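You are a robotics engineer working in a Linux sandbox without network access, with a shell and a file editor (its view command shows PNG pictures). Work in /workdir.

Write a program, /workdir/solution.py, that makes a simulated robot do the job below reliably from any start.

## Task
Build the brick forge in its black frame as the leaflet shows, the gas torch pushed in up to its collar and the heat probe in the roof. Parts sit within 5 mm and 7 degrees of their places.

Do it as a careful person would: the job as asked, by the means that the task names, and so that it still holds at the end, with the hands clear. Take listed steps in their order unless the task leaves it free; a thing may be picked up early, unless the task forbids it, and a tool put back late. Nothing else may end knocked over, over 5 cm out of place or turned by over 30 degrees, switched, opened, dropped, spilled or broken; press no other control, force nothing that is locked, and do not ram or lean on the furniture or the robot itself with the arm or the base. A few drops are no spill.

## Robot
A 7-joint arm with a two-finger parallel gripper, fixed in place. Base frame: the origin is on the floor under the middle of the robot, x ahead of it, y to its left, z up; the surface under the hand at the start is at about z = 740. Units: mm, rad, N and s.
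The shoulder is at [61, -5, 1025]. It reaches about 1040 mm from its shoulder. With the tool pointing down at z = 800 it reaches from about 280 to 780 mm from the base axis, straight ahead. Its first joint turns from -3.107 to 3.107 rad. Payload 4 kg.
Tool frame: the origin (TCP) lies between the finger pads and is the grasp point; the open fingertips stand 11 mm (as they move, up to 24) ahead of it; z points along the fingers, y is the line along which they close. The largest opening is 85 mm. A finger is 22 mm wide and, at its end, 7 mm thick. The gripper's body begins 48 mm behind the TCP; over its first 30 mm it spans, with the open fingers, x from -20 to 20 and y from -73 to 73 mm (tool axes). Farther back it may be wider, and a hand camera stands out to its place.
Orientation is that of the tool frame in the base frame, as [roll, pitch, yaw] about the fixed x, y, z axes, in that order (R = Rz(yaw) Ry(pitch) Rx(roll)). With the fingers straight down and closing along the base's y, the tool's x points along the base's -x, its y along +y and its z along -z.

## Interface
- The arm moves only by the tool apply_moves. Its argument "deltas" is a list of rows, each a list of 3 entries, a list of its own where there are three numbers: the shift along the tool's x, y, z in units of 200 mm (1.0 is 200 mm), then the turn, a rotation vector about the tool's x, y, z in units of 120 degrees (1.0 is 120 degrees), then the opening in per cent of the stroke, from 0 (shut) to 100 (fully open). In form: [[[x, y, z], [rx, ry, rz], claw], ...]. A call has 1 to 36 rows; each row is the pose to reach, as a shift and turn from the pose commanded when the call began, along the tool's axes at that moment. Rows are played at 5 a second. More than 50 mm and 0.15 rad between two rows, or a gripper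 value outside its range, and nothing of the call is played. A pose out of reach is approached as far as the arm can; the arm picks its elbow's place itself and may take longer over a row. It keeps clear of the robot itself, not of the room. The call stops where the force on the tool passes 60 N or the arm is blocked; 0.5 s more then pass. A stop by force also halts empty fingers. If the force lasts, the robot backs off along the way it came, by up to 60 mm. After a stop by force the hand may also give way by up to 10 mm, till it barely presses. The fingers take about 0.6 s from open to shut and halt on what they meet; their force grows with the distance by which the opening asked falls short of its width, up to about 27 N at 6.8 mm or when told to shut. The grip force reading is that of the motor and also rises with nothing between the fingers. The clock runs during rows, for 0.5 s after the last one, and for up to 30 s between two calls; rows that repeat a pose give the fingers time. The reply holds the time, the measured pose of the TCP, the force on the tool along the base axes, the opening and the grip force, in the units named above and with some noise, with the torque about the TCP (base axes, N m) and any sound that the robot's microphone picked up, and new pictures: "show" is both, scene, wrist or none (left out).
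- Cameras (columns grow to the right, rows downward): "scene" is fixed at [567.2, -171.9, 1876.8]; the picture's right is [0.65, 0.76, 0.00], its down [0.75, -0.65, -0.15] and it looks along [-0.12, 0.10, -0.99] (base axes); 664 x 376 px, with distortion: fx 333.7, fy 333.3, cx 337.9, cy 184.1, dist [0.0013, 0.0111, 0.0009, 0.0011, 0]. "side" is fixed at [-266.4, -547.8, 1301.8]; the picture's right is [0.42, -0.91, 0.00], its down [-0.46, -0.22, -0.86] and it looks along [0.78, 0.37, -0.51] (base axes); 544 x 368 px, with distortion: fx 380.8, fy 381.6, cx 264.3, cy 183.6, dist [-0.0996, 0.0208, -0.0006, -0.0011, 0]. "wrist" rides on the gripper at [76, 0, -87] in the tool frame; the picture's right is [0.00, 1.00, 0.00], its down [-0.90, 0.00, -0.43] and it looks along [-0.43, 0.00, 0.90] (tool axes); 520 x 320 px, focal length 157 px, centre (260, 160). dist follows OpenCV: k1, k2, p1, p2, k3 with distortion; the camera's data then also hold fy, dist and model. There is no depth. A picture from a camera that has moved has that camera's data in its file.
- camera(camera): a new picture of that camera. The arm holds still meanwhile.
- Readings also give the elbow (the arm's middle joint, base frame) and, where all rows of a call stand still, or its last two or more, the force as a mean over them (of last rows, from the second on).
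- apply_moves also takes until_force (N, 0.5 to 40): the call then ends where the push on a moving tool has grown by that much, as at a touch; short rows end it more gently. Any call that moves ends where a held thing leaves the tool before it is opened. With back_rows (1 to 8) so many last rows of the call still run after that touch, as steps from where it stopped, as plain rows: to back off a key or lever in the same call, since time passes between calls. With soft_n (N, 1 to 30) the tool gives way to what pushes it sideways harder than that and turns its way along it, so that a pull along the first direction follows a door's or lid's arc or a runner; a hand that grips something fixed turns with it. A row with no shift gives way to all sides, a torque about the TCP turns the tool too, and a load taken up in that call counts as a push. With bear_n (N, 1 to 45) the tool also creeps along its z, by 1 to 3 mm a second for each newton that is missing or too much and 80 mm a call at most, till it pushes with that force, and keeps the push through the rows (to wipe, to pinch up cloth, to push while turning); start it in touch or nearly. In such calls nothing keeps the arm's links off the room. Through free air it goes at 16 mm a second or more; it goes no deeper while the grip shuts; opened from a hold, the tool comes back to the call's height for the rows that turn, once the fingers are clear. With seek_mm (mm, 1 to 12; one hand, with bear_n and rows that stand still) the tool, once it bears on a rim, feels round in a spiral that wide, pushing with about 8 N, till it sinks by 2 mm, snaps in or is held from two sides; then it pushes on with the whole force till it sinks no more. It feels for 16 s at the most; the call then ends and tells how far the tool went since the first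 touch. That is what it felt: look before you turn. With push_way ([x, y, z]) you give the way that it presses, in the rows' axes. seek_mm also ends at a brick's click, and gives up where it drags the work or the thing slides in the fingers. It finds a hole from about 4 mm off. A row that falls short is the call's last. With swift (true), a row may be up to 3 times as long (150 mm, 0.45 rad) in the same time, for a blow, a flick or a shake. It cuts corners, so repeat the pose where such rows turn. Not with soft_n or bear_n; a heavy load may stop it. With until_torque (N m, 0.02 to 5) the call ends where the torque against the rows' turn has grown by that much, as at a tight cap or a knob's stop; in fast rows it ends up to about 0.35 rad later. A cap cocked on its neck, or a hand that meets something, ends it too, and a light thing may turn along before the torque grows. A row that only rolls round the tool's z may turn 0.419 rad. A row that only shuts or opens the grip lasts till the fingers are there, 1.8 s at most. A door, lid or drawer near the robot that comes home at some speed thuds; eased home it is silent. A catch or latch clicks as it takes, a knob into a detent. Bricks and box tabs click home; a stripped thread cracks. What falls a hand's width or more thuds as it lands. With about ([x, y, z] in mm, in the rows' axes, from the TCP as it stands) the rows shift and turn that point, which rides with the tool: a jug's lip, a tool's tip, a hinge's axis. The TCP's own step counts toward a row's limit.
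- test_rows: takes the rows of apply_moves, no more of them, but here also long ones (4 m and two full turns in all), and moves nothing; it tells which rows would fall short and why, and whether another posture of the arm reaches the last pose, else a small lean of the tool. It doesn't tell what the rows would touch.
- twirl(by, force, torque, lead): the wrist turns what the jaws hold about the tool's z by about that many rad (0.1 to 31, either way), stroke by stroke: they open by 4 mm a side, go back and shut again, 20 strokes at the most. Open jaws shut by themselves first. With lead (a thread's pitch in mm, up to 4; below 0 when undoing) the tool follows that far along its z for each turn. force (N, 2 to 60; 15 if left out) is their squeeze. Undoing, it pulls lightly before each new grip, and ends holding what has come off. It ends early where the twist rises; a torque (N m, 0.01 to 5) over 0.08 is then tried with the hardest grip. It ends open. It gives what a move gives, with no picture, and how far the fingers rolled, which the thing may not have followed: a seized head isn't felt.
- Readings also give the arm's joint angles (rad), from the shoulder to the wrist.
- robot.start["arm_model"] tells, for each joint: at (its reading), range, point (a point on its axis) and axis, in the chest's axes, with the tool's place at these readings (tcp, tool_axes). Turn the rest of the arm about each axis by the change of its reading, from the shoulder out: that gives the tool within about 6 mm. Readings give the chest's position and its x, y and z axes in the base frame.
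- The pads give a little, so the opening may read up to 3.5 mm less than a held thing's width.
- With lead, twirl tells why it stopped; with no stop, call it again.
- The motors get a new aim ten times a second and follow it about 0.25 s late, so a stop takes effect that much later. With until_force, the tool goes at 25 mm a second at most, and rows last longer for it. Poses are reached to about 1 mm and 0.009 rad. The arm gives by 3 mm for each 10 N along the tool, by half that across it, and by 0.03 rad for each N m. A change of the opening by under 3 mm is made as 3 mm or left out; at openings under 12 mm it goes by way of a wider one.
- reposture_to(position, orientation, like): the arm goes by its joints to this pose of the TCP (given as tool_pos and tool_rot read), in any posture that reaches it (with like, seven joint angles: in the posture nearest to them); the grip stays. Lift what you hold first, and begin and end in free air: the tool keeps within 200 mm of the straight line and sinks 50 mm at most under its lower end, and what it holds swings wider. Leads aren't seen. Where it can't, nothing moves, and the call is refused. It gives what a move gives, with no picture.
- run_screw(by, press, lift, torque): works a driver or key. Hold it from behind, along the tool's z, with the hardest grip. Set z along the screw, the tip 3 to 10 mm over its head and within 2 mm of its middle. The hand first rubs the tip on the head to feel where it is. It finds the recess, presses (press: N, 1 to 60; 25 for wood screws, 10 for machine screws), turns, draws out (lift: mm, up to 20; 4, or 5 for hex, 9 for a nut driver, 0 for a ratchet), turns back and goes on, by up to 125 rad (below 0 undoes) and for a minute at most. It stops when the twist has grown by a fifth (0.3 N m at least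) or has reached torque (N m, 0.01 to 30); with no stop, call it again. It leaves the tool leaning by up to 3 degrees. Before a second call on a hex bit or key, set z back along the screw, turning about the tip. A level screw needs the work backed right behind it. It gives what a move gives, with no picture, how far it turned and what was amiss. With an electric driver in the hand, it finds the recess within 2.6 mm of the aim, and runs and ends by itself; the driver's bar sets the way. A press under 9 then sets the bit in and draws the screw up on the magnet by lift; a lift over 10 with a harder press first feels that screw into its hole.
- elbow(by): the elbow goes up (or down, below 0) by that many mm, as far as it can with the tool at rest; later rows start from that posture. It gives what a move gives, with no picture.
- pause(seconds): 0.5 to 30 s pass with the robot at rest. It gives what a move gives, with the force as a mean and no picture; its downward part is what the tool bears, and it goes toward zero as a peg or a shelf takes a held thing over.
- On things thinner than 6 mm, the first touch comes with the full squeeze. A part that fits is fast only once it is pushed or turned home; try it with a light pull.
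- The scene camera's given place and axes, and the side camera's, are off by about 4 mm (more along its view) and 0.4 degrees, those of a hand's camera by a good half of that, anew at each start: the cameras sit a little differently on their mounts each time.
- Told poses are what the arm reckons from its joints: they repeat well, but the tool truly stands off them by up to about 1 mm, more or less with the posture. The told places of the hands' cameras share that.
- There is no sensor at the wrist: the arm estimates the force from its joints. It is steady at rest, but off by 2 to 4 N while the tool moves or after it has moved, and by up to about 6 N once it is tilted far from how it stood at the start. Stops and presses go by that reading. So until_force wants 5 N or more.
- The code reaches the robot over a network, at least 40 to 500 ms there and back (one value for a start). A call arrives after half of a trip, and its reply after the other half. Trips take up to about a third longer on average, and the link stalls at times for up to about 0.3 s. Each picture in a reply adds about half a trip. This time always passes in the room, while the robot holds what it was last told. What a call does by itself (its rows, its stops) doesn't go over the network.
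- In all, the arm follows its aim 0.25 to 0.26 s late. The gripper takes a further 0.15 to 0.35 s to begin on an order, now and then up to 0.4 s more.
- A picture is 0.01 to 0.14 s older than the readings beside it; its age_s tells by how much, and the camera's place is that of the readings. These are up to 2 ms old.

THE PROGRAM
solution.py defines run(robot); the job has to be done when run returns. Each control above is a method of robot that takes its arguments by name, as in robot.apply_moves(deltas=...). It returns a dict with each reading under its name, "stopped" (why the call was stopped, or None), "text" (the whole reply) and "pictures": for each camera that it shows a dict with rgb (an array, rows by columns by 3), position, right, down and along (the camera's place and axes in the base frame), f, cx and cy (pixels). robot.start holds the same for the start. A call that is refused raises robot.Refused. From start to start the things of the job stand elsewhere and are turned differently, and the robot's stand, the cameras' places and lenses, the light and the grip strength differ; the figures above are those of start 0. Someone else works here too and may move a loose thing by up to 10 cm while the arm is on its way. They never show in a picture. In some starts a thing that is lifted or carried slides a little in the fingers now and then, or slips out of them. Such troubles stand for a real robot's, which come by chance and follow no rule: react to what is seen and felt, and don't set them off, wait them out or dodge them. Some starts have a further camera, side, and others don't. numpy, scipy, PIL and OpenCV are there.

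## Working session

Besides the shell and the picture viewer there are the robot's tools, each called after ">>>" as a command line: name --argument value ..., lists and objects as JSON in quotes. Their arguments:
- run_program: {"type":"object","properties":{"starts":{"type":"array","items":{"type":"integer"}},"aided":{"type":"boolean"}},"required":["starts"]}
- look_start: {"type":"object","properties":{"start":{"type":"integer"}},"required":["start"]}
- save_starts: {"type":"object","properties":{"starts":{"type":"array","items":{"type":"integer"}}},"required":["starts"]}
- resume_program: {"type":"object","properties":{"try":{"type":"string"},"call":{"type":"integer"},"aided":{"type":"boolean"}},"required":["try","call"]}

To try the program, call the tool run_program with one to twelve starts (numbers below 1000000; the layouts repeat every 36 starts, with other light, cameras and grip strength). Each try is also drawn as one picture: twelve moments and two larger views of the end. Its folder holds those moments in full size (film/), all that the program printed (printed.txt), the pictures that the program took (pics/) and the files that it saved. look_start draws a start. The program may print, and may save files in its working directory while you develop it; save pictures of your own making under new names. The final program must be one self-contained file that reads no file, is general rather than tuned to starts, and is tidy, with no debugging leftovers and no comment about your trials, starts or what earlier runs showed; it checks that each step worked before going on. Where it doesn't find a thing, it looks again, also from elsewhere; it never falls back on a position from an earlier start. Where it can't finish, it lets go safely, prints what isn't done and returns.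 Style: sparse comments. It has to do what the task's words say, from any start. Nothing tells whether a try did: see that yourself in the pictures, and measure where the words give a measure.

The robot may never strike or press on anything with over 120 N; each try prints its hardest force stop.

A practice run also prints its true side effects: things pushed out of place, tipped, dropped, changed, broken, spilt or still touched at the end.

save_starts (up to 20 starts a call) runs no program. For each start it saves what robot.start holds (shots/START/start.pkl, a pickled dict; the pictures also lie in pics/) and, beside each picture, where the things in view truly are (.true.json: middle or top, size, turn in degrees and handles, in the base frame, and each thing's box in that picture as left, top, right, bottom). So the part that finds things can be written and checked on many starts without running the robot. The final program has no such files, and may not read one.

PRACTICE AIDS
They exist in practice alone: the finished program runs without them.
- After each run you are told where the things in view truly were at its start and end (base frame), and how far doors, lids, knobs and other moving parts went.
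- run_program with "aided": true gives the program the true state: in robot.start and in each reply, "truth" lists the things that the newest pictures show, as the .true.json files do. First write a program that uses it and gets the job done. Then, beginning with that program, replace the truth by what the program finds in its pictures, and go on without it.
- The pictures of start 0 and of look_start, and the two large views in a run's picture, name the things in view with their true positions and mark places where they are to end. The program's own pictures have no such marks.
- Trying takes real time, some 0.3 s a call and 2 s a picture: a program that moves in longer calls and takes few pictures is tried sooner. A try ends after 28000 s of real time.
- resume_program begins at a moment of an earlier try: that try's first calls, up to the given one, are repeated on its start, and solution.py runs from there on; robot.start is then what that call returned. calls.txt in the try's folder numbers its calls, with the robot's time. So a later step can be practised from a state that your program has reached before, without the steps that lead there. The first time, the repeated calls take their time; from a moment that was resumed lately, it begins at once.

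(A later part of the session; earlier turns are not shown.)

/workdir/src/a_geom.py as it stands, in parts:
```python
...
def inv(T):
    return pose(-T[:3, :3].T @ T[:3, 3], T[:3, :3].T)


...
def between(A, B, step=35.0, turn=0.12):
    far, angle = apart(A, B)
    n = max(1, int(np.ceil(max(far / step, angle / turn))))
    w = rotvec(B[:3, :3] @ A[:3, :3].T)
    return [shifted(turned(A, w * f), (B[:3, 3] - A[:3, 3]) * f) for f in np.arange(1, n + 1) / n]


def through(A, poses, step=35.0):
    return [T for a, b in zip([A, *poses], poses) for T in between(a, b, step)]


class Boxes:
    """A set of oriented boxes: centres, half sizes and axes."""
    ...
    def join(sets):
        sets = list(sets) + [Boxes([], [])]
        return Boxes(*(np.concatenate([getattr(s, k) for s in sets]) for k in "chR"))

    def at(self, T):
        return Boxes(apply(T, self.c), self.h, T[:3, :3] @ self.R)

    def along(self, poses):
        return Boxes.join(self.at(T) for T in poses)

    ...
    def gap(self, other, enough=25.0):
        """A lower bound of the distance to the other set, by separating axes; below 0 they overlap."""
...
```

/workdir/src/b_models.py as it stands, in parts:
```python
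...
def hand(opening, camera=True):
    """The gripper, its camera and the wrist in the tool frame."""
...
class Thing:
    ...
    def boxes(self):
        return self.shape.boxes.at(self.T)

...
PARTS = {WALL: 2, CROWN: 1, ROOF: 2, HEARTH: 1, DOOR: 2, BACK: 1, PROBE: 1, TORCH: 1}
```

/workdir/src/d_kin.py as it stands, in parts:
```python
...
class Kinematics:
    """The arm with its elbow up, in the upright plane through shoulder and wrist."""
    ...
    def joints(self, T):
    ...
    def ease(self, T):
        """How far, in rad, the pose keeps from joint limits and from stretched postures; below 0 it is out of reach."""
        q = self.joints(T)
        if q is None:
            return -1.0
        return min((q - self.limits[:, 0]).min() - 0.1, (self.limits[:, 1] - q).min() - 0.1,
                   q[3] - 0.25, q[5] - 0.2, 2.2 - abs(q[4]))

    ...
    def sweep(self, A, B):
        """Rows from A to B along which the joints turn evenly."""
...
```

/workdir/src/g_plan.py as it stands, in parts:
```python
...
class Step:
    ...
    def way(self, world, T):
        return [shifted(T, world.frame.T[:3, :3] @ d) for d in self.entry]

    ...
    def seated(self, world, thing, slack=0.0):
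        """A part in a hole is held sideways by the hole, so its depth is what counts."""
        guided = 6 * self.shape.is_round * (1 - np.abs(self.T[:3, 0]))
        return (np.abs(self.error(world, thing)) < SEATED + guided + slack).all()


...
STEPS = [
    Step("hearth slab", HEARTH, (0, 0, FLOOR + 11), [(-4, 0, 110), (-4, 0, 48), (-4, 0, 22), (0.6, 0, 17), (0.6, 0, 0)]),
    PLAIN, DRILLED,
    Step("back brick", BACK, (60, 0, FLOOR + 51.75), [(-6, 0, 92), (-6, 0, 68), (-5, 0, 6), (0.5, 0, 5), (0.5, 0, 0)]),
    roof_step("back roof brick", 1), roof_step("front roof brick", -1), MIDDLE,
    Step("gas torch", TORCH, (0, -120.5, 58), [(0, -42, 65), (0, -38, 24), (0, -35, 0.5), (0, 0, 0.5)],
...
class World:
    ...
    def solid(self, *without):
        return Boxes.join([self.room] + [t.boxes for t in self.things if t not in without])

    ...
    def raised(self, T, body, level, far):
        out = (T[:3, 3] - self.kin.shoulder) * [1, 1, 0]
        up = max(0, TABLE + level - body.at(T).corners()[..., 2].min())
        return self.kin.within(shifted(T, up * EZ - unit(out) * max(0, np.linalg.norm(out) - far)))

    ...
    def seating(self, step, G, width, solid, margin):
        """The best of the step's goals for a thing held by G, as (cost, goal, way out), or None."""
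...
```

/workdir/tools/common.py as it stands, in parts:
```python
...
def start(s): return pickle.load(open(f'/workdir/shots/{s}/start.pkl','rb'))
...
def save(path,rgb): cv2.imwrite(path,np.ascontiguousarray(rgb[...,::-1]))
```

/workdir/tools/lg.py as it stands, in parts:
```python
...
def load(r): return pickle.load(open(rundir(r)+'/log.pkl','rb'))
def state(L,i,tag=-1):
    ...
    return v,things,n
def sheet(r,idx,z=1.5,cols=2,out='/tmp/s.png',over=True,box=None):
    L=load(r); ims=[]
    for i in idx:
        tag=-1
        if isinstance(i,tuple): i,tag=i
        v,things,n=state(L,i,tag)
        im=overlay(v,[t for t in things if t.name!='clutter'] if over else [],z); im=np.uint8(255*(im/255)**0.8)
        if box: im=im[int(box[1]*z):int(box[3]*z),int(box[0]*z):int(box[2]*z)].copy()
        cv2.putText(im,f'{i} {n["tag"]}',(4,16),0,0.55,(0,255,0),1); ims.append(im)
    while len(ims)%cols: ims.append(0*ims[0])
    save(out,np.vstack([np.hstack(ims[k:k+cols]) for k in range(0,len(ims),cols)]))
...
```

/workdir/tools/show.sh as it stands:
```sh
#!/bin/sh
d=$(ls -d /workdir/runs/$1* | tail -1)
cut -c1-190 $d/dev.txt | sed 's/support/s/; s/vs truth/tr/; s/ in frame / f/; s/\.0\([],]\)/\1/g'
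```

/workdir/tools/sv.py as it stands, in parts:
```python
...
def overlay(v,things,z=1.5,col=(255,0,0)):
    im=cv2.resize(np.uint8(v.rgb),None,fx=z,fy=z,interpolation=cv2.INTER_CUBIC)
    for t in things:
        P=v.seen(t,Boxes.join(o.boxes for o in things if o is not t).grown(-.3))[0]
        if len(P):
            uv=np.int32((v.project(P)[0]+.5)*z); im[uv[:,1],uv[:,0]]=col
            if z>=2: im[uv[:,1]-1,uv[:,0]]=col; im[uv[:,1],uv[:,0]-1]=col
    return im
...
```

>>> run_program --starts '[4,5,0,6]' --aided true

```text
start 4: the program ran to its end; ended at 520 s after 296 calls; force stops 0; side effects: none; picture: runs/015_start4/film.png
truly, at the start (base frame, mm): hearth slab middle [681.0, 117.0, 751.0], turned -4.0 degrees; plain wall brick middle [447.0, 470.0, 778.0], turned 65.0 degrees; drilled wall brick middle [521.0, 257.0, 778.0], turned -122.0 degrees; back brick middle [333.0, 132.0, 770.0], turned -55.0 degrees; roof brick middle [358.0, 266.0, 756.0], turned -21.0 degrees; door brick middle [349.0, -168.0, 781.0], turned -48.0 degrees; roof brick middle [384.0, -355.0, 756.0], turned 75.0 degrees; door brick middle [354.0, 26.0, 781.0], turned 148.0 degrees; drilled roof brick middle [676.0, -177.0, 766.0], turned -108.0 degrees; gas torch middle [477.0, -92.0, 761.0], turned 37.0 degrees; heat probe middle [487.0, 167.0, 750.0], turned -96.0 degrees
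truly, at the end (base frame, mm): hearth slab middle [525.0, 61.0, 765.0], turned -90.0 degrees; plain wall brick middle [525.0, 106.0, 798.0], turned 90.0 degrees; drilled wall brick middle [526.0, 17.0, 798.0], turned -90.0 degrees; back brick middle [585.0, 62.0, 806.0], turned 90.0 degrees; roof brick middle [578.0, 61.0, 852.0], turned -90.0 degrees; door brick middle [349.0, -168.0, 781.0], turned -48.0 degrees; roof brick middle [472.0, 61.0, 852.0], turned -90.0 degrees; door brick middle [354.0, 26.0, 781.0], turned 148.0 degrees; drilled roof brick middle [525.0, 61.0, 862.0], turned 90.0 degrees; gas torch middle [526.0, -59.0, 798.0], turned -90.0 degrees; heat probe middle [657.0, 140.0, 750.0], turned 153.0 degrees; leaflet middle [847.0, 83.0, 873.0], turned -94.0 degrees
plain wall: the wall brick has slipped out of the fingers
drilled roof brick: the fingers did not close on the drilled roof brick
heat probe: no room to set the heat probe down
heat probe: no room to set the heat probe down
heat probe: no room to set the heat probe down
heat probe: no room to set the heat probe down
stopped: the heat probe could not be placed
not done: heat probe, left door, right door

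start 5: the program ran to its end; ended at 601 s after 282 calls; force stops 0; side effects: none; picture: runs/015_start5/film.png
truly, at the start (base frame, mm): hearth slab middle [304.0, 58.0, 751.0], turned 19.0 degrees; plain wall brick middle [515.0, 507.0, 778.0], turned 97.0 degrees; drilled wall brick middle [479.0, 322.0, 778.0], turned -75.0 degrees; back brick middle [603.0, 235.0, 770.0], turned -17.0 degrees; roof brick middle [341.0, 481.0, 756.0], turned 69.0 degrees; door brick middle [595.0, 168.0, 781.0], turned 25.0 degrees; roof brick middle [325.0, -304.0, 756.0], turned 18.0 degrees; door brick middle [290.0, -180.0, 781.0], turned 68.0 degrees; drilled roof brick middle [334.0, -72.0, 766.0], turned -4.0 degrees; gas torch middle [445.0, -215.0, 776.0], turned -90.0 degrees; heat probe middle [580.0, -194.0, 750.0], turned 48.0 degrees; leaflet middle [777.0, 148.0, 873.0], turned -93.0 degrees
truly, at the end (base frame, mm): hearth slab middle [476.0, 110.0, 765.0], turned 90.0 degrees; plain wall brick middle [476.0, 156.0, 798.0], turned -90.0 degrees; drilled wall brick middle [476.0, 67.0, 798.0], turned 90.0 degrees; back brick middle [535.0, 111.0, 806.0], turned -89.0 degrees; roof brick middle [528.0, 111.0, 852.0], turned -90.0 degrees; door brick middle [595.0, 168.0, 781.0], turned 25.0 degrees; roof brick middle [423.0, 111.0, 852.0], turned 90.0 degrees; door brick middle [290.0, -180.0, 781.0], turned 68.0 degrees; drilled roof brick middle [476.0, 110.0, 862.0], turned -90.0 degrees; gas torch middle [476.0, -10.0, 798.0], turned -90.0 degrees; heat probe middle [628.0, 12.0, 750.0], turned 40.0 degrees; leaflet middle [777.0, 148.0, 873.0], turned -93.0 degrees
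back roof brick: the roof brick has slipped out of the fingers
heat probe: no room to set the heat probe down
heat probe: no room to set the heat probe down
heat probe: no room to set the heat probe down
heat probe: no room to set the heat probe down
stopped: the heat probe could not be placed
not done: heat probe, left door, right door

start 0: the program ran to its end; ended at 482 s after 248 calls; force stops 0; side effects: none; picture: runs/015_start0/film.png
truly, at the start (base frame, mm): hearth slab middle [733.0, -150.0, 751.0], turned 93.0 degrees; plain wall brick middle [535.0, -14.0, 778.0], turned -84.0 degrees; drilled wall brick middle [739.0, 125.0, 778.0], turned 141.0 degrees; back brick middle [416.0, -110.0, 770.0], turned 17.0 degrees; roof brick middle [789.0, 25.0, 756.0], turned 55.0 degrees; door brick middle [248.0, -266.0, 781.0], turned 133.0 degrees; roof brick middle [198.0, -391.0, 756.0], turned -123.0 degrees; door brick middle [309.0, -223.0, 781.0], turned -25.0 degrees; drilled roof brick middle [426.0, -471.0, 766.0], turned -108.0 degrees; gas torch middle [389.0, -312.0, 759.0], turned 78.0 degrees; heat probe middle [662.0, -235.0, 750.0], turned 154.0 degrees
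truly, at the end (base frame, mm): hearth slab middle [556.0, -188.0, 765.0], turned -135.0 degrees; plain wall brick middle [588.0, -156.0, 798.0], turned -135.0 degrees; drilled wall brick middle [523.0, -219.0, 798.0], turned -135.0 degrees; back brick middle [598.0, -230.0, 806.0], turned 45.0 degrees; roof brick middle [592.0, -225.0, 852.0], turned 45.0 degrees; door brick middle [248.0, -266.0, 781.0], turned 133.0 degrees; roof brick middle [518.0, -150.0, 852.0], turned 45.0 degrees; door brick middle [309.0, -223.0, 781.0], turned -25.0 degrees; drilled roof brick middle [555.0, -187.0, 862.0], turned -135.0 degrees; gas torch middle [469.0, -272.0, 798.0], turned -135.0 degrees; heat probe middle [265.0, -495.0, 750.0], turned 81.0 degrees
hearth slab: the fingers met something on their way to the hearth slab
heat probe: no free way for the arm
heat probe: no room to set the heat probe down
heat probe: no room to set the heat probe down
heat probe: no room to set the heat probe down
heat probe: no room to set the heat probe down
stopped: the heat probe could not be placed
not done: heat probe, left door, right door

start 6: the program ran to its end; ended at 458 s after 269 calls; force stops 0; side effects: none; picture: runs/015_start6/film.png
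truly, at the start (base frame, mm): hearth slab middle [214.0, 725.0, 751.0], turned -65.0 degrees; plain wall brick middle [413.0, 575.0, 778.0], turned -13.0 degrees; drilled wall brick middle [304.0, 659.0, 778.0], turned -27.0 degrees; back brick middle [370.0, 189.0, 770.0], turned -37.0 degrees; roof brick middle [216.0, 505.0, 756.0], turned -85.0 degrees; door brick middle [268.0, 357.0, 781.0], turned 92.0 degrees; roof brick middle [667.0, -74.0, 756.0], turned -148.0 degrees; door brick middle [481.0, 59.0, 781.0], turned 1.0 degrees; drilled roof brick middle [605.0, 419.0, 766.0], turned 119.0 degrees; gas torch middle [679.0, 92.0, 776.0], turned -45.0 degrees; heat probe middle [504.0, 164.0, 750.0], turned -71.0 degrees
truly, at the end (base frame, mm): hearth slab middle [470.0, 344.0, 765.0], turned -45.0 degrees; plain wall brick middle [438.0, 375.0, 798.0], turned -45.0 degrees; drilled wall brick middle [501.0, 313.0, 798.0], turned -45.0 degrees; back brick middle [511.0, 388.0, 806.0], turned 135.0 degrees; roof brick middle [508.0, 380.0, 852.0], turned 135.0 degrees; door brick middle [268.0, 357.0, 781.0], turned 92.0 degrees; roof brick middle [433.0, 306.0, 852.0], turned 135.0 degrees; door brick middle [481.0, 59.0, 781.0], turned 1.0 degrees; drilled roof brick middle [470.0, 344.0, 862.0], turned -45.0 degrees; gas torch middle [555.0, 259.0, 798.0], turned -45.0 degrees; heat probe middle [613.0, 457.0, 750.0], turned -140.0 degrees
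heat probe: no room to set the heat probe down
heat probe: no room to set the heat probe down
heat probe: no room to set the heat probe down
heat probe: no room to set the heat probe down
stopped: the heat probe could not be placed
not done: heat probe, left door, right door
```

```bash
cd /workdir/tools; for s in 4 5 0 6; do echo == $s; ./show.sh 015_start$s | sed -n '/MOVE gas torch -> gas/,$p' | head -22; done
```

```text
== 4
MOVE gas torch -> gas torch cost 0.1 width 21 open 47 G [27,0,11] z [-0.12,-0.09,-0.99] real 376
  #61 confirm gas torch [477.2,-92,759.3] moved [0.4,-0,-0.8] s 0.92 colour 0.94 tr [0.2,0,-1.7] tilt 4
  #62 held gas torch shift [-0.7,0.1,0.2] turn [1,-6,-3] s 0.84 tr [1,1,-1.5] tilt 4 f[-48.1,-152.6,123.4]
  #63 held gas torch shift [-0.2,0.2,-0.7] turn [0,-39,-0] s 0.86 tr [-0.7,-0.2,-3.7] tilt 1 f[0.2,-157.8,80.3]
  #63 forge [-0.15,0.05,0] -0.6
  #64 held gas torch shift [0,0,0] turn [-0,-0,0] s 0.00 tr [-0.2,0.2,-3.3] tilt 1 f[1,-119.5,57.7]
  #64 ERROR gas torch mean [0.2,2.1,-0.3] max [0.2,2.1,0.4] tr [-0.2,0.2,-3.3] tilt 1
  #65 ERROR gas torch mean [0,2.4,0] max [0.4,2.4,0.1] tr [-0.4,0.5,0.1] tilt 1
MOVE heat probe -> heat probe cost 1.1 width 28 open 54 G [-47,-0,16] z [0.48,-0.21,-0.85] real 424
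  #66 confirm heat probe [489.6,166.8,749.3] moved [2.4,-1.3,-1.2] s 0.88 colour 0.78 tr [2.6,-0.2,-0.7] tilt 82
MOVE heat probe -> aside cost 0.9 width 28 open 40 G [-45,-0,17] z [0.35,-0.21,-0.91] real 431
  #67 confirm heat probe [489.7,166.8,748.6] moved [0.1,-0,-0.7] s 0.88 colour 0.67 tr [2.7,-0.2,-1.4] tilt 82
  #68 held heat probe shift [-0.2,0,0.5] turn [-1,-15,-2] s 0.89 tr [2.7,-0.9,-1.2] tilt 82 f[-36.4,106.5,112.7]
  #69 held heat probe shift [0.1,0.1,-0.6] turn [-1,3,-2] s 0.89 tr [3.2,-0.4,-1.3] tilt 82 f[-81,233.9,111.7]
MOVE heat probe -> heat probe cost 1.3 width 28 open 54 G [-50,-0,11] z [0.7,-0.09,-0.71] real 456
  #70 confirm heat probe [446.2,295.3,749.3] moved [2.2,1.3,-1.1] s 0.87 colour 0.72 tr [5.2,-0.7,-0.7] tilt 83
  #71 held heat probe shift [-0.3,-0.1,0.8] turn [-1,-168,-1] s 0.86 tr [0.7,0.2,-7] tilt 83 f[-83.5,236.5,104.9]
  #72 held heat probe shift [0.2,0.5,0.5] turn [5,8,3] s 0.86 tr [2.3,-6.3,-2.2] tilt 10 f[-0.7,1.1,204.7]
  #72 forge [0.25,0.21,-0.01] 1.2
   t469 play 5 jaws 0/27.5 [9] off [-1,0,63.5] [3,2,-0] F [-0,-1,2] stopped in row 2: the force on the tool changed by as much a 
  #73 held heat probe shift [-0.5,-0.1,-0.3] turn [-1,4,-0] s 0.73 tr [2.6,-5.7,-1.7] tilt 10 f[-0.7,-0.6,190.3]
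  #74 held heat probe shift [0.2,-0,-0.2] turn [-0,-6,-0] s 0.86 tr [2.6,-6.4,-1.8] tilt 10 f[0.4,-0.3,203.1]
== 5
MOVE gas torch -> gas torch cost 0.2 width 21 open 47 G [27,0,11] z [-0.14,0.16,-0.98] real 448
  #57 confirm gas torch [376.5,-356.8,758.2] moved [1.5,0.2,-0.5] s 0.78 colour 0.91 tr [0.5,1.2,-0.8] tilt 2
   t443 play 8 jaws 0/20.8  off [0,0.1,-0.9] [-1,-3,1] F [-2,-2,-6]  
  #58 held gas torch shift [-0.1,0.8,0.5] turn [-0,15,-0] s 0.69 tr [0.1,0.8,-1.3] tilt 2 f[-99,-466.9,119.7]
  #59 held gas torch shift [0.4,-0.4,0.9] turn [-0,-2,-0] s 0.70 tr [0.4,1.1,-0.3] tilt 1 f[0.5,-157.6,81.7]
  #59 forge [-0.35,-0.03,-0.02] 0.4
  #60 held gas torch shift [0.1,-0.1,0] turn [0,0,1] s 0.64 tr [0.3,1.2,-0] tilt 1 f[0.7,-119.5,58]
  #60 ERROR gas torch mean [-0.2,0.4,-0] max [0.3,0.4,0.2] tr [0.3,1.2,-0] tilt 1
  #61 ERROR gas torch mean [-0.2,0.3,0.2] max [0.4,0.3,0.6] tr [0.4,1,0.2] tilt 1
MOVE heat probe -> aside cost 0.0 width 28 open 54 G [-37,-0,15] z [-0.01,0.01,-1] real 488
  #62 confirm heat probe [579.9,-193.1,751.1] moved [0.6,0.3,0.2] s 0.90 colour 0.92 tr [-0.1,0.9,1.1] tilt 82
  #63 held heat probe shift [2.3,0.4,-3] turn [0,13,4] s 0.90 tr [-1.2,2.3,-2.2] tilt 82 f[103,-301.4,107.8]
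  #64 held heat probe shift [0.1,-0.6,0.7] turn [0,1,2] s 0.90 tr [2.7,-0.4,-1.6] tilt 80 f[-100.2,-484.9,110.4]
MOVE heat probe -> heat probe cost 1.3 width 28 open 54 G [-50,-0,11] z [0.7,-0.06,-0.71] real 524
  #65 confirm heat probe [378.8,-374.6,749.2] moved [3.8,0.4,-1.2] s 0.92 colour 0.72 tr [5.8,-0.6,-0.8] tilt 82
  #66 held heat probe shift [5.9,0,-6.5] turn [0,-146,0] s 0.81 tr [11.1,-1,-10.5] tilt 83 f[-90.8,-485.6,101.5]
  #67 held heat probe shift [-4,-0.2,8.1] turn [-2,1,-1] s 0.84 tr [0.1,6.1,-5.1] tilt 9 f[0.6,-0.6,211.9]
  #67 forge [0.51,0.33,0.01] -0.6
   t536 play 5 jaws 0/27.6 [9] off [0.1,0.1,60.5] [3,-3,-2] F [-2,-2,1] stopped in row 2: the force on the tool changed by as much a 
  #68 held heat probe shift [-0.2,-0.2,-0.1] turn [-1,2,-1] s 0.81 tr [0.3,7.1,-4.7] tilt 9 f[0.3,0.1,187.3]
  #69 held heat probe shift [-0.7,-0.2,1.3] turn [-2,-1,-1] s 0.86 tr [0.3,7.1,-3.3] tilt 9 f[0.3,0.2,205.7]
  #69 forge [0.17,0.13,0] -0.5
== 0
MOVE gas torch -> gas torch cost 0.2 width 21 open 47 G [27,0,11] z [-0.05,-0.2,-0.98] real 420
  #64 confirm gas torch [389.1,-312.7,760] moved [0,-0.3,1.4] s 0.85 colour 0.91 tr [0.1,-0.7,1] tilt 2
  #65 held gas torch shift [0.4,-0,0.4] turn [0,19,0] s 0.69 tr [-0.4,0,0.4] tilt 2 f[-29.3,-206.9,121.3]
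  #66 held gas torch shift [0.4,0.3,0.5] turn [0,10,1] s 0.71 tr [1.2,-0.3,0.8] tilt 1 f[-0.4,-158.6,81.7]
  #66 forge [-0.03,0.16,0.02] 0.5
  #67 held gas torch shift [0.4,0.1,-0.1] turn [0,-1,1] s 0.60 tr [1,-0.1,0.7] tilt 0 f[-0.8,-120.6,58.5]
  #67 ERROR gas torch mean [-0.1,0.4,0.5] max [0.3,0.4,0.6] tr [1,-0.1,0.7] tilt 0
  #68 ERROR gas torch mean [-0.2,0.5,0.2] max [0.5,0.5,0.6] tr [0.9,-0,0.3] tilt 1
MOVE heat probe -> heat probe cost 1.1 width 28 open 54 G [-47,-0,16] z [-0.52,0.04,-0.85] real 468
  #69 confirm heat probe [270.5,-505.3,749.8] moved [0.7,-2,-0.6] s 0.94 colour 0.80 tr [-1.5,0.7,-0.2] tilt 82
  #70 confirm heat probe [270.9,-505.1,749.7] moved [0.3,0.1,-0.2] s 0.94 colour 0.88 tr [-1.1,0.9,-0.3] tilt 82
  #71 held heat probe shift [4.1,0.1,4.2] turn [1,-418,1] s 0.78 tr [7.2,-3.1,-13.1] tilt 82 f[31.4,-422.3,98.8]
TROUBLE no free way for the arm
TROUBLE no room to set the heat probe down
TROUBLE no room to set the heat probe down
   t464 play 4 jaws 0/28.0 [15] off [6.8,-10.5,-45.4] [-5,15,2] F [1,0,-1]  
TROUBLE no room to set the heat probe down
   t466 play 4 jaws 0/28.0 [15] off [3.5,-6.6,-37.3] [-3,0,-6] F [1,-0,-3]  
TROUBLE no room to set the heat probe down
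TROUBLE the heat probe could not be placed
   t467 play 4 jaws 0/28.0 [15] off [4.8,-6.4,-32.3] [-12,7,6] F [1,-1,-1]  
TROUBLE no room to set the heat probe down
== 6
MOVE gas torch -> gas torch cost 0.2 width 21 open 47 G [27,0,11] z [0.14,-0.16,-0.98] real 324
  #46 confirm gas torch [629.3,-31.9,757.4] moved [0.7,0.4,-1.3] s 0.93 colour 0.91 tr [-0.7,0.1,-1.6] tilt 2
  #47 held gas torch shift [0.2,-0.1,0.4] turn [0,-1,-1] s 0.94 tr [-0.3,0.3,-0.1] tilt 2 f[-152.1,-378.5,119.8]
  #48 held gas torch shift [-0.1,-0,-2.1] turn [-0,25,1] s 0.81 tr [0.7,-0.4,-2] tilt 0 f[0.7,-159.1,80.9]
  #48 forge [0.01,-0.04,0.1] -0.2
   t321 play 4 jaws 0/20.8 [9] off [20.8,-21.1,1] [0,-5,5] F [1,-0,-4] stopped in row 3: the force on the tool changed by as much a 
  #49 held gas torch shift [0,0,0.1] turn [0,-2,-1] s 0.85 tr [0.6,-0.8,-1.2] tilt 1 f[0.4,-149.3,59.6]
  #49 ERROR gas torch mean [-0.4,-28.5,1.6] max [0.9,28.5,2] tr [0.6,-0.8,-1.2] tilt 1
  #50 held gas torch shift [-0.1,0,-0.2] turn [-0,-36,2] s 0.87 tr [0.4,-0.6,-2.8] tilt 2 f[1.1,-158.2,80]
  #50 forge [0.02,-0.26,0.1] -1.2
   t327 play 4 jaws 0/20.8 [9] off [19.8,-20.1,0.3] [-8,1,2] F [0,0,-4] stopped in row 3: the force on the tool changed by as much a 
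  #51 held gas torch shift [-0.1,0.1,0] turn [-0,-1,1] s 0.85 tr [-0.3,0.1,-3.1] tilt 1 f[0.5,-147.7,60.6]
  #51 ERROR gas torch mean [-0.2,-26.9,2.6] max [0.5,26.9,2.7] tr [-0.3,0.1,-3.1] tilt 1
  #52 held gas torch shift [-0.6,-0.1,1.1] turn [-0,-14,0] s 0.93 tr [-0.4,0.7,-1.4] tilt 0 f[1.6,-157.9,83.3]
  #52 forge [0.06,0,0] -0.5
   t333 play 4 jaws 0/20.8 [9] off [19.4,-19.5,-0.6] [9,1,-4] F [1,-1,-2] stopped in row 3: the force on the tool changed by as much a 
  #53 held gas torch shift [-0.2,0.1,-0.1] turn [-0,0,0] s 0.91 tr [-0.8,0.8,-1.7] tilt 1 f[0.7,-146.9,56]
  #53 ERROR gas torch mean [-0.1,-26.1,-2] max [0.6,26.1,2.1] tr [-0.8,0.8,-1.7] tilt 1
  #54 held gas torch shift [0.5,-0.1,-0.1] turn [0,-6,-0] s 0.93 tr [-0.4,0.7,-2.6] tilt 1 f[1.6,-157.8,79.1]
  #54 forge [0.15,0.08,0.06] -1.6
  #55 held gas torch shift [-0,-0,-0] turn [0,-1,-0] s 0.60 tr [-0.4,0.3,-2.3] tilt 1 f[0.6,-119.3,57.4]
  #55 ERROR gas torch mean [-0.2,1.5,-0.6] max [1,1.5,1.1] tr [-0.4,0.3,-2.3] tilt 1
```

```bash
cd /workdir/tools && cat > multi.py <<'EOF'
from lg import *
def multi(items,z=2,cols=3,box=None,over=True):
    ims=[]
    for r,i,*tag in items:
        L=load(r); v,things,n=state(L,i,tag[0] if tag else -1)
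        im=overlay(v,[t for t in things if t.name!='clutter'] if over else [],z); im=np.uint8(255*(im/255)**0.8)
        if box: im=im[int(box[1]*z):int(box[3]*z),int(box[0]*z):int(box[2]*z)].copy()
        cv2.putText(im,f'{r} {i} {n["tag"]}',(4,16),0,0.5,(0,255,0),1); ims.append(im)
    while len(ims)%cols: ims.append(0*ims[0])
    save('/tmp/s.png',np.vstack([np.hstack(ims[k:k+cols]) for k in range(0,len(ims),cols)]))
EOF
python3 -c "
from multi import *
multi([('015_start4',70,'confirm'),('015_start4',71,'held'),('015_start4',72,'held'),('015_start5',66,'held'),('015_start5',67,'held'),('015_start0',71,'held'),('015_start4',68,'held'),('015_start5',63,'held')],3,4,(195,90,325,290))
"; ./show.sh 015_start6 | sed -n '/MOVE heat/,$p' | head -12; python3 -c "
from lg import *
L=load('015_start4'); print([t for t in L[72]['truth'] if 'probe' in t['name'] or 'torch' in t['name']])"
```

```text
MOVE heat probe -> aside cost 0.0 width 28 open 54 G [-37,-0,15] z [-0.05,-0.02,-1] real 389
  #57 confirm heat probe [505,165.2,750.7] moved [0.1,0.3,-1.3] s 0.82 colour 0.94 tr [1,1.2,0.7] tilt 82
  #58 held heat probe shift [2.6,0.3,-1.9] turn [0,-74,-10] s 0.88 tr [-0.2,0.8,-0.1] tilt 82 f[-102.1,-150.7,110.5]
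  #59 held heat probe shift [0.2,0,-0.3] turn [-0,3,0] s 0.88 tr [0.3,-0.2,-0.2] tilt 80 f[-102.6,269.7,110.5]
MOVE heat probe -> heat probe cost 1.3 width 28 open 54 G [-50,-0,11] z [0.63,0.32,-0.71] real 418
  #60 confirm heat probe [212.5,460.2,750] moved [3.9,-4,-0.4] s 0.88 colour 0.68 tr [1.5,1.2,-0] tilt 83
  #61 held heat probe shift [2.4,-0.5,-0.3] turn [-5,-144,-3] s 0.86 tr [-0.1,0.2,-5.5] tilt 82 f[-102.6,264.6,106.1]
  #62 held heat probe shift [0.3,0.6,-0.5] turn [5,9,3] s 0.86 tr [5.1,0.5,-1.5] tilt 8 f[-0.1,1.4,203.2]
  #62 forge [0.04,-0.21,-0] 1.4
   t408 play 5 jaws 0/27.2 [9] off [-0.1,-0.6,63.4] [7,-3,-4] F [-0,2,-1] stopped in row 2: the force on the tool changed by as much a 
  #63 held heat probe shift [-0.1,0.3,-0.1] turn [2,1,1] s 0.86 tr [6.3,0.7,-1.5] tilt 9 f[0.2,0.2,190.2]
  #64 held heat probe shift [-0.1,0.2,-0.1] turn [1,2,1] s 0.86 tr [6.2,0.5,-2.2] tilt 9 f[0.6,0.7,203.4]
[{'name': 'gas torch', 'centre': [526.0, -59.0, 798.0], 'size': [180.0, 41.0, 41.0], 'yaw': -90.0, 'tilt': 1, 'foot_top_z': [776.0, 819.0]}, {'name': 'heat probe', 'centre': [522.0, 68.0, 947.0], 'size': [28.0, 28.0, 89.0], 'yaw': 11.0, 'tilt': 10, 'foot_top_z': [900.0, 993.0]}]
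```

View /tmp/s.png

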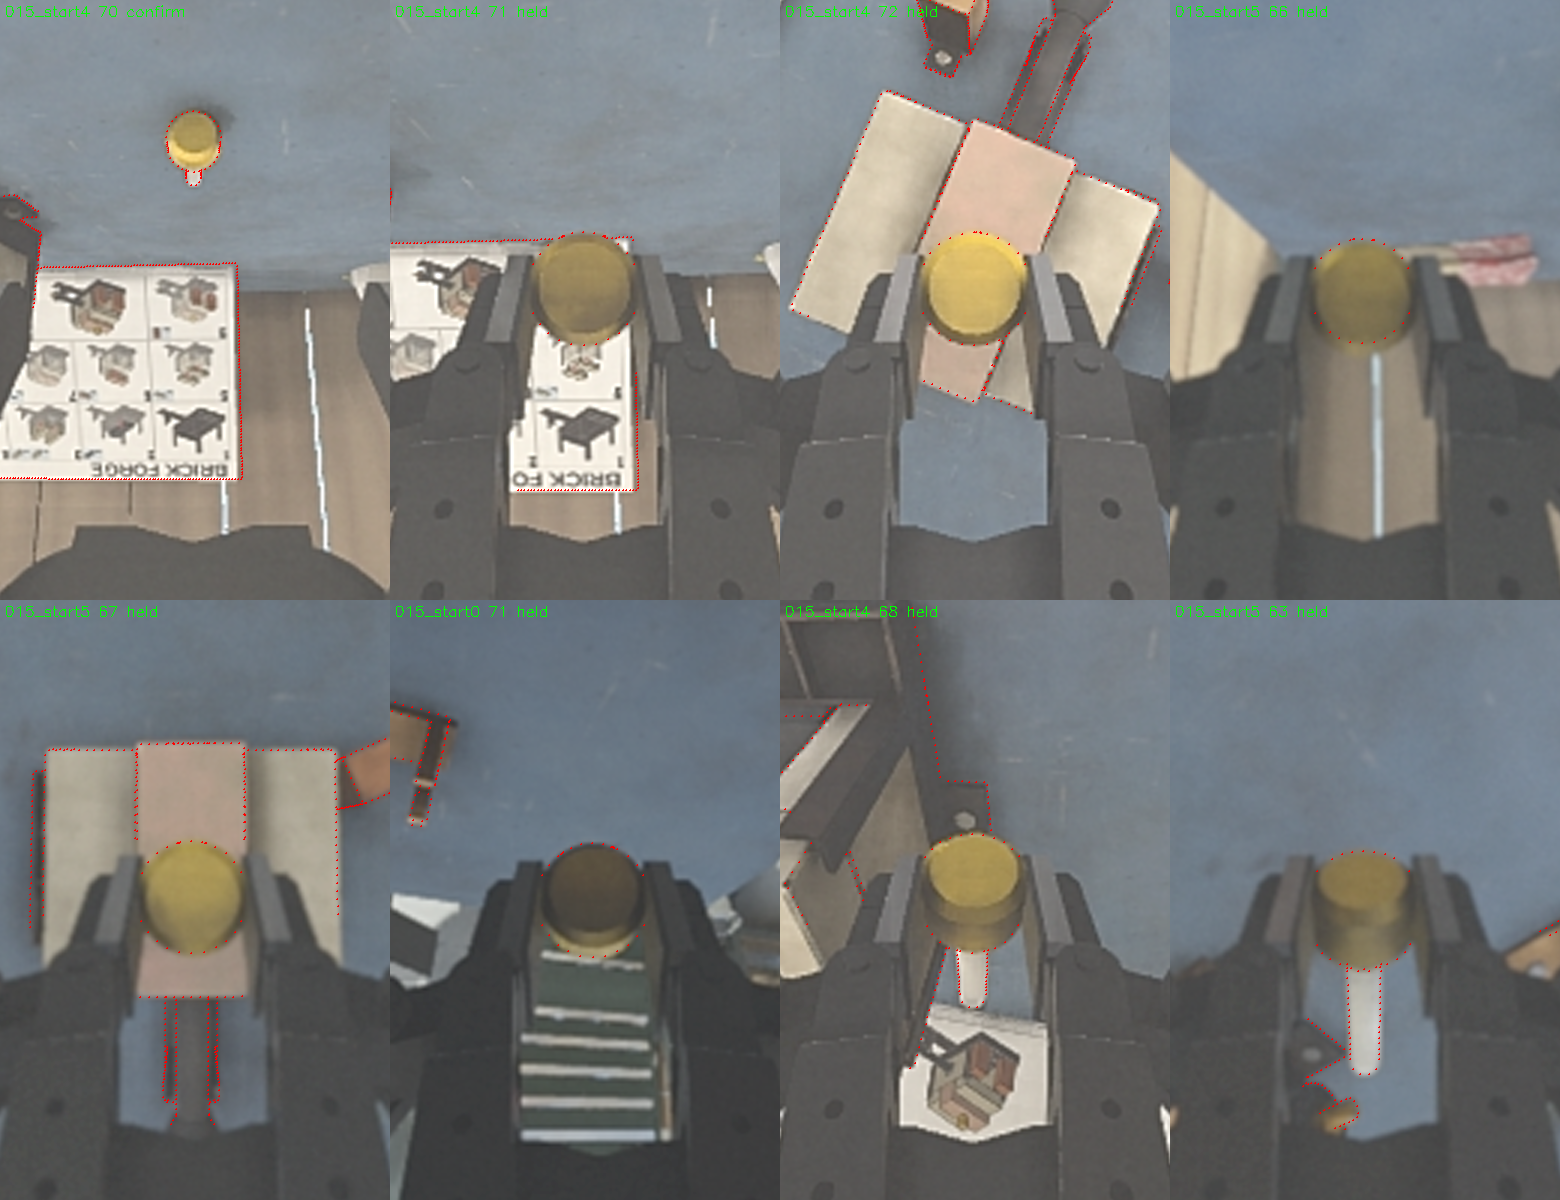

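```bash
cd /workdir/tools && cat >> lg.py <<'EOF'
def world_of(L,i,tag=-1):
    v,things,n=state(L,i,tag)
    st=pickle.load(open(sorted(glob.glob('/workdir/shots/*/start.pkl'))[0],'rb'))
    w=World(Kinematics(st),*n['board']); w.frame=things[0]
    for t in things[1:]:
        s=next((s for s in STEPS if s.shape is t.shape and s not in w.placed and s.seated(w,t,1.5)),None)
        if s and things.index(t)!=n['held']: w.placed[s]=t
        else: (w.loose if t.shape in PARTS else w.fixed).append(t)
    return w,v,(things[n['held']] if n['held'] else None),n
EOF
python3 - <<'EOF'
import sys; sys.path.insert(0,'/workdir/tools')
from lg import *
L=load('015_start0'); w,v,t,n=world_of(L,71,'held'); G=n['G']; step=STEPS[8]
plan=w.seating(step,G,28,w.solid(t),-1); way=step.way(w,plan[1]@G)
body=Boxes.join([hand(28),t.shape.boxes.at(inv(G))]); A,B=v.tool,way[0]
print(w.kin.ease(A),w.kin.ease(B),w.kin.joints(A).round(2),w.kin.joints(B).round(2),w.kin.limits.round(2).tolist())
for level, far in ((0, 900), (135, 900), (180, 900), (135, 600), (200, 900), (200, 560), (240, 520), (300, 480)):
    a,b=(w.raised(T,body,level,far) for T in (A,B))
    rows=[*between(A, a), a, *w.kin.sweep(a, b), b, *between(b, B)] if level else w.kin.sweep(A, B)
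    print(level,far,round(w.kin.ease(a),2),round(w.kin.ease(b),2),body.along(through(A,rows,20)).gap(w.solid(t)))
EOF
cd /workdir/runs; grep -h " held " 01*/dev.txt | grep -v "probe\|torch" | python3 -c "
import sys,re
for l in sys.stdin:
    m=re.search(r'shift (\[.*?\]) turn (\[.*?\])',l); s=eval(m[1]); t=eval(m[2])
    if max(map(abs,s))>2.2 or max(map(abs,t))>40: print(l.strip()[:150])
" | head -40
```

```text
0.05565364675218984 0.715101409254278 [-0.98  1.2   0.    0.5   0.29  1.89  0.6 ] [-0.62  0.35  0.    1.67 -0.54  0.92  1.3 ] [[-3.05, 3.05], [-2.2, 2.2], [-3.05, 3.05], [0.03, 2.53], [-3.05, 3.05], [-2.04, 2.04], [-3.05, 3.05]]
0 900 0.06 0.72 2.543716708535193
135 900 -0.12 0.72 12.814928837488175
180 900 -0.19 0.72 19.03087047342342
135 600 -0.12 0.72 12.814928837488175
200 900 -0.22 0.77 25.0
200 560 -0.21 0.77 25.0
240 520 -0.13 0.87 25.0
300 480 -0.19 0.72 25.0
#10 held hearth slab shift [-1.2,-1.2,-4.0] turn [-2.0,29.0,-5.0] support 0.90 vs truth [-1.1,-0.1,-0.9] tilt 2 in frame [-78.0,300.2,107.1]
#12 held hearth slab shift [4.3,0.5,-1.7] turn [1.0,2.0,5.0] support 0.88 vs truth [0.2,0.6,-1.2] tilt 0 in frame [-76.7,298.9,109.8]Traceback (most recent call last):
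  File "<string>", line 4, in <module>
    m=re.search(r'shift (\[.*?\]) turn (\[.*?\])',l); s=eval(m[1]); t=eval(m[2])
                                                             ~^^^
TypeError: 'NoneType' object is not subscriptable
```

```bash
cd /workdir/runs; grep " held .*shift" 01*/dev.txt | grep -v "probe\|torch" | python3 -c "
import sys,re
for l in sys.stdin:
    m=re.search(r'shift (\[.*?\]) turn (\[.*?\])',l); s=eval(m[1]); t=eval(m[2])
    if max(map(abs,s))>2.2 or max(map(abs,t))>40: print(l.strip().replace('/dev.txt','').replace('.0,',',').replace('support','s').replace('vs truth','tr')[:150])
" | head -40; cd ../tools; for s in 4 5 0; do ./show.sh 015_start$s | grep -B5 -A3 "TROUBLE the" | head -32; done
```

```text
010_start4:  #10 held hearth slab shift [-1.2,-1.2,-4.0] turn [-2,29,-5.0] s 0.90 tr [-1.1,-0.1,-0.9] tilt 2 in frame [-78,300.2,107.1]
010_start4:  #12 held hearth slab shift [4.3,0.5,-1.7] turn [1,2,5.0] s 0.88 tr [0.2,0.6,-1.2] tilt 0 in frame [-76.7,298.9,109.8]
014_start4:  #10 held hearth slab shift [-0.4,0.2,-4.9] turn [1,15,2.0] s 0.87 tr [-1.3,0.3,-2.0] tilt 1 in frame [-4.2,-0.2,68.0]
014_start4:  #14 held wall brick shift [-0.4,0.2,-2.8] turn [2,4,-2.0] s 0.80 tr [0.1,-0.6,-3.0] tilt 0 in frame [-77.4,410,135.1]
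014_start4:  #15 held wall brick shift [0.4,0.5,-4.0] turn [6,1,-0.0] s 0.86 tr [-0.7,0.4,0.5] tilt 0 in frame [-4.3,29,89.5]
014_start4:  #20 held wall brick shift [-0.3,0.2,-2.7] turn [2,11,2.0] s 0.93 tr [-0.5,0.4,-0.0] tilt 1 in frame [-4.2,-28.1,90.0]
014_start4:  #24 held back brick shift [-0.3,0,-3.9] turn [-3,6,3.0] s 0.89 tr [-0.5,-0.2,-1.1] tilt 0 in frame [-191.2,71.5,126.9]
014_start4:  #40 held drilled roof brick shift [0.7,-0,-4.6] turn [-0,-6,-1.0] s 0.95 tr [0.3,0.9,0.1] tilt 0 in frame [0.3,1.3,159.1]
014_start5:  #26 held back brick shift [3.5,0.4,-3.2] turn [4,35,2.0] s 0.81 tr [-0.2,-5.1,-1.5] tilt 0 in frame [60.3,-4.7,64.6]
014_start5:  #27 held back brick shift [-3.5,0.1,1.8] turn [-1,-30,1.0] s 0.84 tr [0.1,0.5,-0.6] tilt 2 in frame [53.6,5.9,134.5]
015_start4:  #29 held wall brick shift [-0.1,0.2,-2.6] turn [3,-0,1.0] s 0.93 tr [-0.2,0,0.4] tilt 0 in frame [-4.1,-28.7,90.5]
015_start4:  #34 held back brick shift [0.8,-0.4,-3.4] turn [-4,-6,-3.0] s 0.88 tr [-0,-0.3,0.3] tilt 0 in frame [53.4,0.7,130.3]
015_start5:  #15 held wall brick shift [-1,0.6,-3.0] turn [7,5,1.0] s 0.83 tr [1.1,0.1,0.7] tilt 0 in frame [-3.5,28.6,89.7]
015_start5:  #41 held roof brick shift [0.2,0.5,-11.8] turn [2,19,1.0] s 0.87 tr [0.3,0.4,-0.4] tilt 1 in frame [48.6,0.7,124.6]
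  #11 ERROR hearth slab mean [0.4,0.1,-0.5] max [0.6,0.3,1] tr [0,-0.4,-1.5] tilt 0
  #12 ERROR hearth slab mean [-0.5,0.2,-0.6] max [0.5,0.3,1.1] tr [-0.8,-0.2,-0.6] tilt 0
MOVE wall brick -> plain wall cost 0.4 width 32.0 open 58 G [0,0,33] z [0,0,-1] real 92
  #13 confirm wall brick [446.6,470.5,778] moved [-0.8,0.2,-0] s 0.79 colour 0.98 tr [-0.4,0.5,-0] tilt 0
   t90 play 8 jaws 0/0.0  off [-0.3,-0.6,-27.4] [-0,0,-1] F [-1,-0,1] stopped in row 6: the held thing left the tool; the commande 
TROUBLE the wall brick has slipped out of the fingers
STOCK True 10 ['leafl', 'probe', 'torch', 'clutt', 'clutt'] holes [0.54,4.4] [0.04,1.9] crown [[0.01,0.8],[2.51,2.62]]
MOVE wall brick -> plain wall cost 0.4 width 32.0 open 58 G [0,0,33] z [0,0,-1] real 134
  #22 confirm wall brick [446.1,474.5,778] moved [-0.5,0.1,0] s 0.88 colour 0.98 tr [0.1,0.5,0] tilt 0
--
  #45 held roof brick shift [0.3,-0.1,0] turn [-0,-1,-0] s 0.81 tr [0,0.3,-0.1] tilt 0 f[-53,0.7,111.9]
  #45 ERROR front roof brick mean [-1,0.7,0.4] max [1.4,0.9,0.9] tr [0,0.3,-0.1] tilt 0
  #46 ERROR front roof brick mean [-1.1,0.8,0.1] max [1.3,0.9,0.3] tr [-0,0.4,-0.3] tilt 0
MOVE drilled roof brick -> drilled roof brick cost 0.9 width 52.0 open 78 G [0,0,33] z [-0,0,-1] real 296
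  #47 confirm drilled roof brick [675.5,-176.4,766] moved [-0.5,0.2,0] s 0.96 colour 0.87 tr [-0.5,0.6,0] tilt 0
TROUBLE the fingers did not close on the drilled roof brick
  NOT STAYING drilled roof brick [676,-176,766] 0.09 0.30
STOCK True 5 ['leafl', 'probe', 'torch', 'clutt', 'clutt', 'clutt'] holes crown [[0.03,1.28],[4.48,4.29]]
MOVE drilled roof brick -> drilled roof brick cost 0.9 width 52.0 open 78 G [0,0,33] z [-0,0,-1] real 340
--
  #85 held heat probe shift [-0,0.1,-0] turn [1,0,0] s 0.85 tr [3.2,-7.5,-2.8] tilt 13 f[-0.1,-2.5,189.2]
TROUBLE no room to set the heat probe down
TROUBLE no room to set the heat probe down
TROUBLE no room to set the heat probe down
TROUBLE no room to set the heat probe down
TROUBLE the heat probe could not be placed
TROUBLE no room to set the heat probe down
   t517 play 13 jaws 0/27.2 [6] off [0.6,0.6,238.1] [-4,3,2] F [0,-1,2] stopped in row 7: the force on the tool changed by as much a 
END real 567
  #28 ERROR back brick mean [-0.1,0.4,-0.3] max [0.2,0.5,0.4] tr [0.6,0.2,-0.6] tilt 0
  #29 ERROR back brick mean [0,-1.2,0.2] max [0.2,1.4,0.3] tr [0.7,-1.5,-0] tilt 0
MOVE roof brick -> back roof brick cost 0.6 width 48.0 open 74 G [0,0,17] z [-0,0,-1] real 254
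  #30 confirm roof brick [341.5,480.9,756] moved [-0.2,-0.3,-0] s 0.77 colour 0.98 tr [0.5,-0.1,0] tilt 0
   t242 play 8 jaws 0/37.2  off [0.3,0.4,-1.1] [-6,-4,-0] F [-2,0,-0] stopped in row 8: the held thing left the tool; the commande 
TROUBLE the roof brick has slipped out of the fingers
STOCK True 7 ['leafl', 'probe', 'torch', 'clutt', 'clutt'] holes crown [[0.01,0.32],[0.52,0.79]]
MOVE roof brick -> back roof brick cost 0.6 width 48.0 open 74 G [0,0,17] z [-0,0,-1] real 303
  #39 confirm roof brick [340.8,477.5,756] moved [-0.2,-0.7,-0] s 0.79 colour 0.98 tr [-0.2,-0.5,0] tilt 0
--
  #80 held heat probe shift [0,0.1,0] turn [1,-0,0] s 0.86 tr [0.5,7.6,-3.5] tilt 11 f[0,-2.7,188.4]
TROUBLE no room to set the heat probe down
TROUBLE no room to set the heat probe down
TROUBLE no room to set the heat probe down
TROUBLE no room to set the heat probe down
TROUBLE the heat probe could not be placed
TROUBLE no room to set the heat probe down
   t596 play 13 jaws 0/27.6 [6] off [0,-0,236.6] [-3,2,-1] F [-2,-2,1] stopped in row 7: the force on the tool changed by as much a 
END real 666
  #12 held heat probe shift [0.3,-0.1,0.6] turn [-2,-9,-3] s 0.90 tr [-1.4,-1.4,-0.5] tilt 82 f[109,39.6,111.5]
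  #13 held heat probe shift [0.4,0.1,-1.8] turn [0,10,0] s 0.88 tr [-2.3,1.3,-1.3] tilt 82 f[20.6,-426,109.7]
MOVE hearth slab -> hearth slab cost 0.9 width 55.0 open 81 G [0,0,17] z [0,0,-1] real 118
  #14 confirm hearth slab [91.5,-476.7,751] moved [-0.4,-0.7,-0] s 0.90 colour 0.85 tr [-0.5,0.3,-0] tilt 0
   t126 play 7 jaws 81/81.6 [8] off [-0.9,-1.2,5.4] [12,-2,5] F [0,-0,2] stopped in row 7: the force on the tool changed by as much a 
TROUBLE the fingers met something on their way to the hearth slab
  NOT STAYING hearth slab [92,-477,751] 0.08 0.40
STOCK True 11 ['leafl', 'probe', 'torch', 'clutt'] holes [0.03,2.71] [0.18,0.02] crown [[0.03,1.22],[2.59,2.98]]
MOVE hearth slab -> hearth slab cost 0.9 width 55.0 open 81 G [0,0,17] z [0,0,-1] real 159
--
TROUBLE no room to set the heat probe down
   t464 play 4 jaws 0/28.0 [15] off [6.8,-10.5,-45.4] [-5,15,2] F [1,0,-1]  
TROUBLE no room to set the heat probe down
   t466 play 4 jaws 0/28.0 [15] off [3.5,-6.6,-37.3] [-3,0,-6] F [1,-0,-3]  
TROUBLE no room to set the heat probe down
TROUBLE the heat probe could not be placed
   t467 play 4 jaws 0/28.0 [15] off [4.8,-6.4,-32.3] [-12,7,6] F [1,-1,-1]  
TROUBLE no room to set the heat probe down
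   t476 play 7 jaws 0/28.0 [6] off [1,-0.8,30.8] [-0,2,0] F [0,1,0] stopped in row 7: the force on the tool changed by as much a 
```

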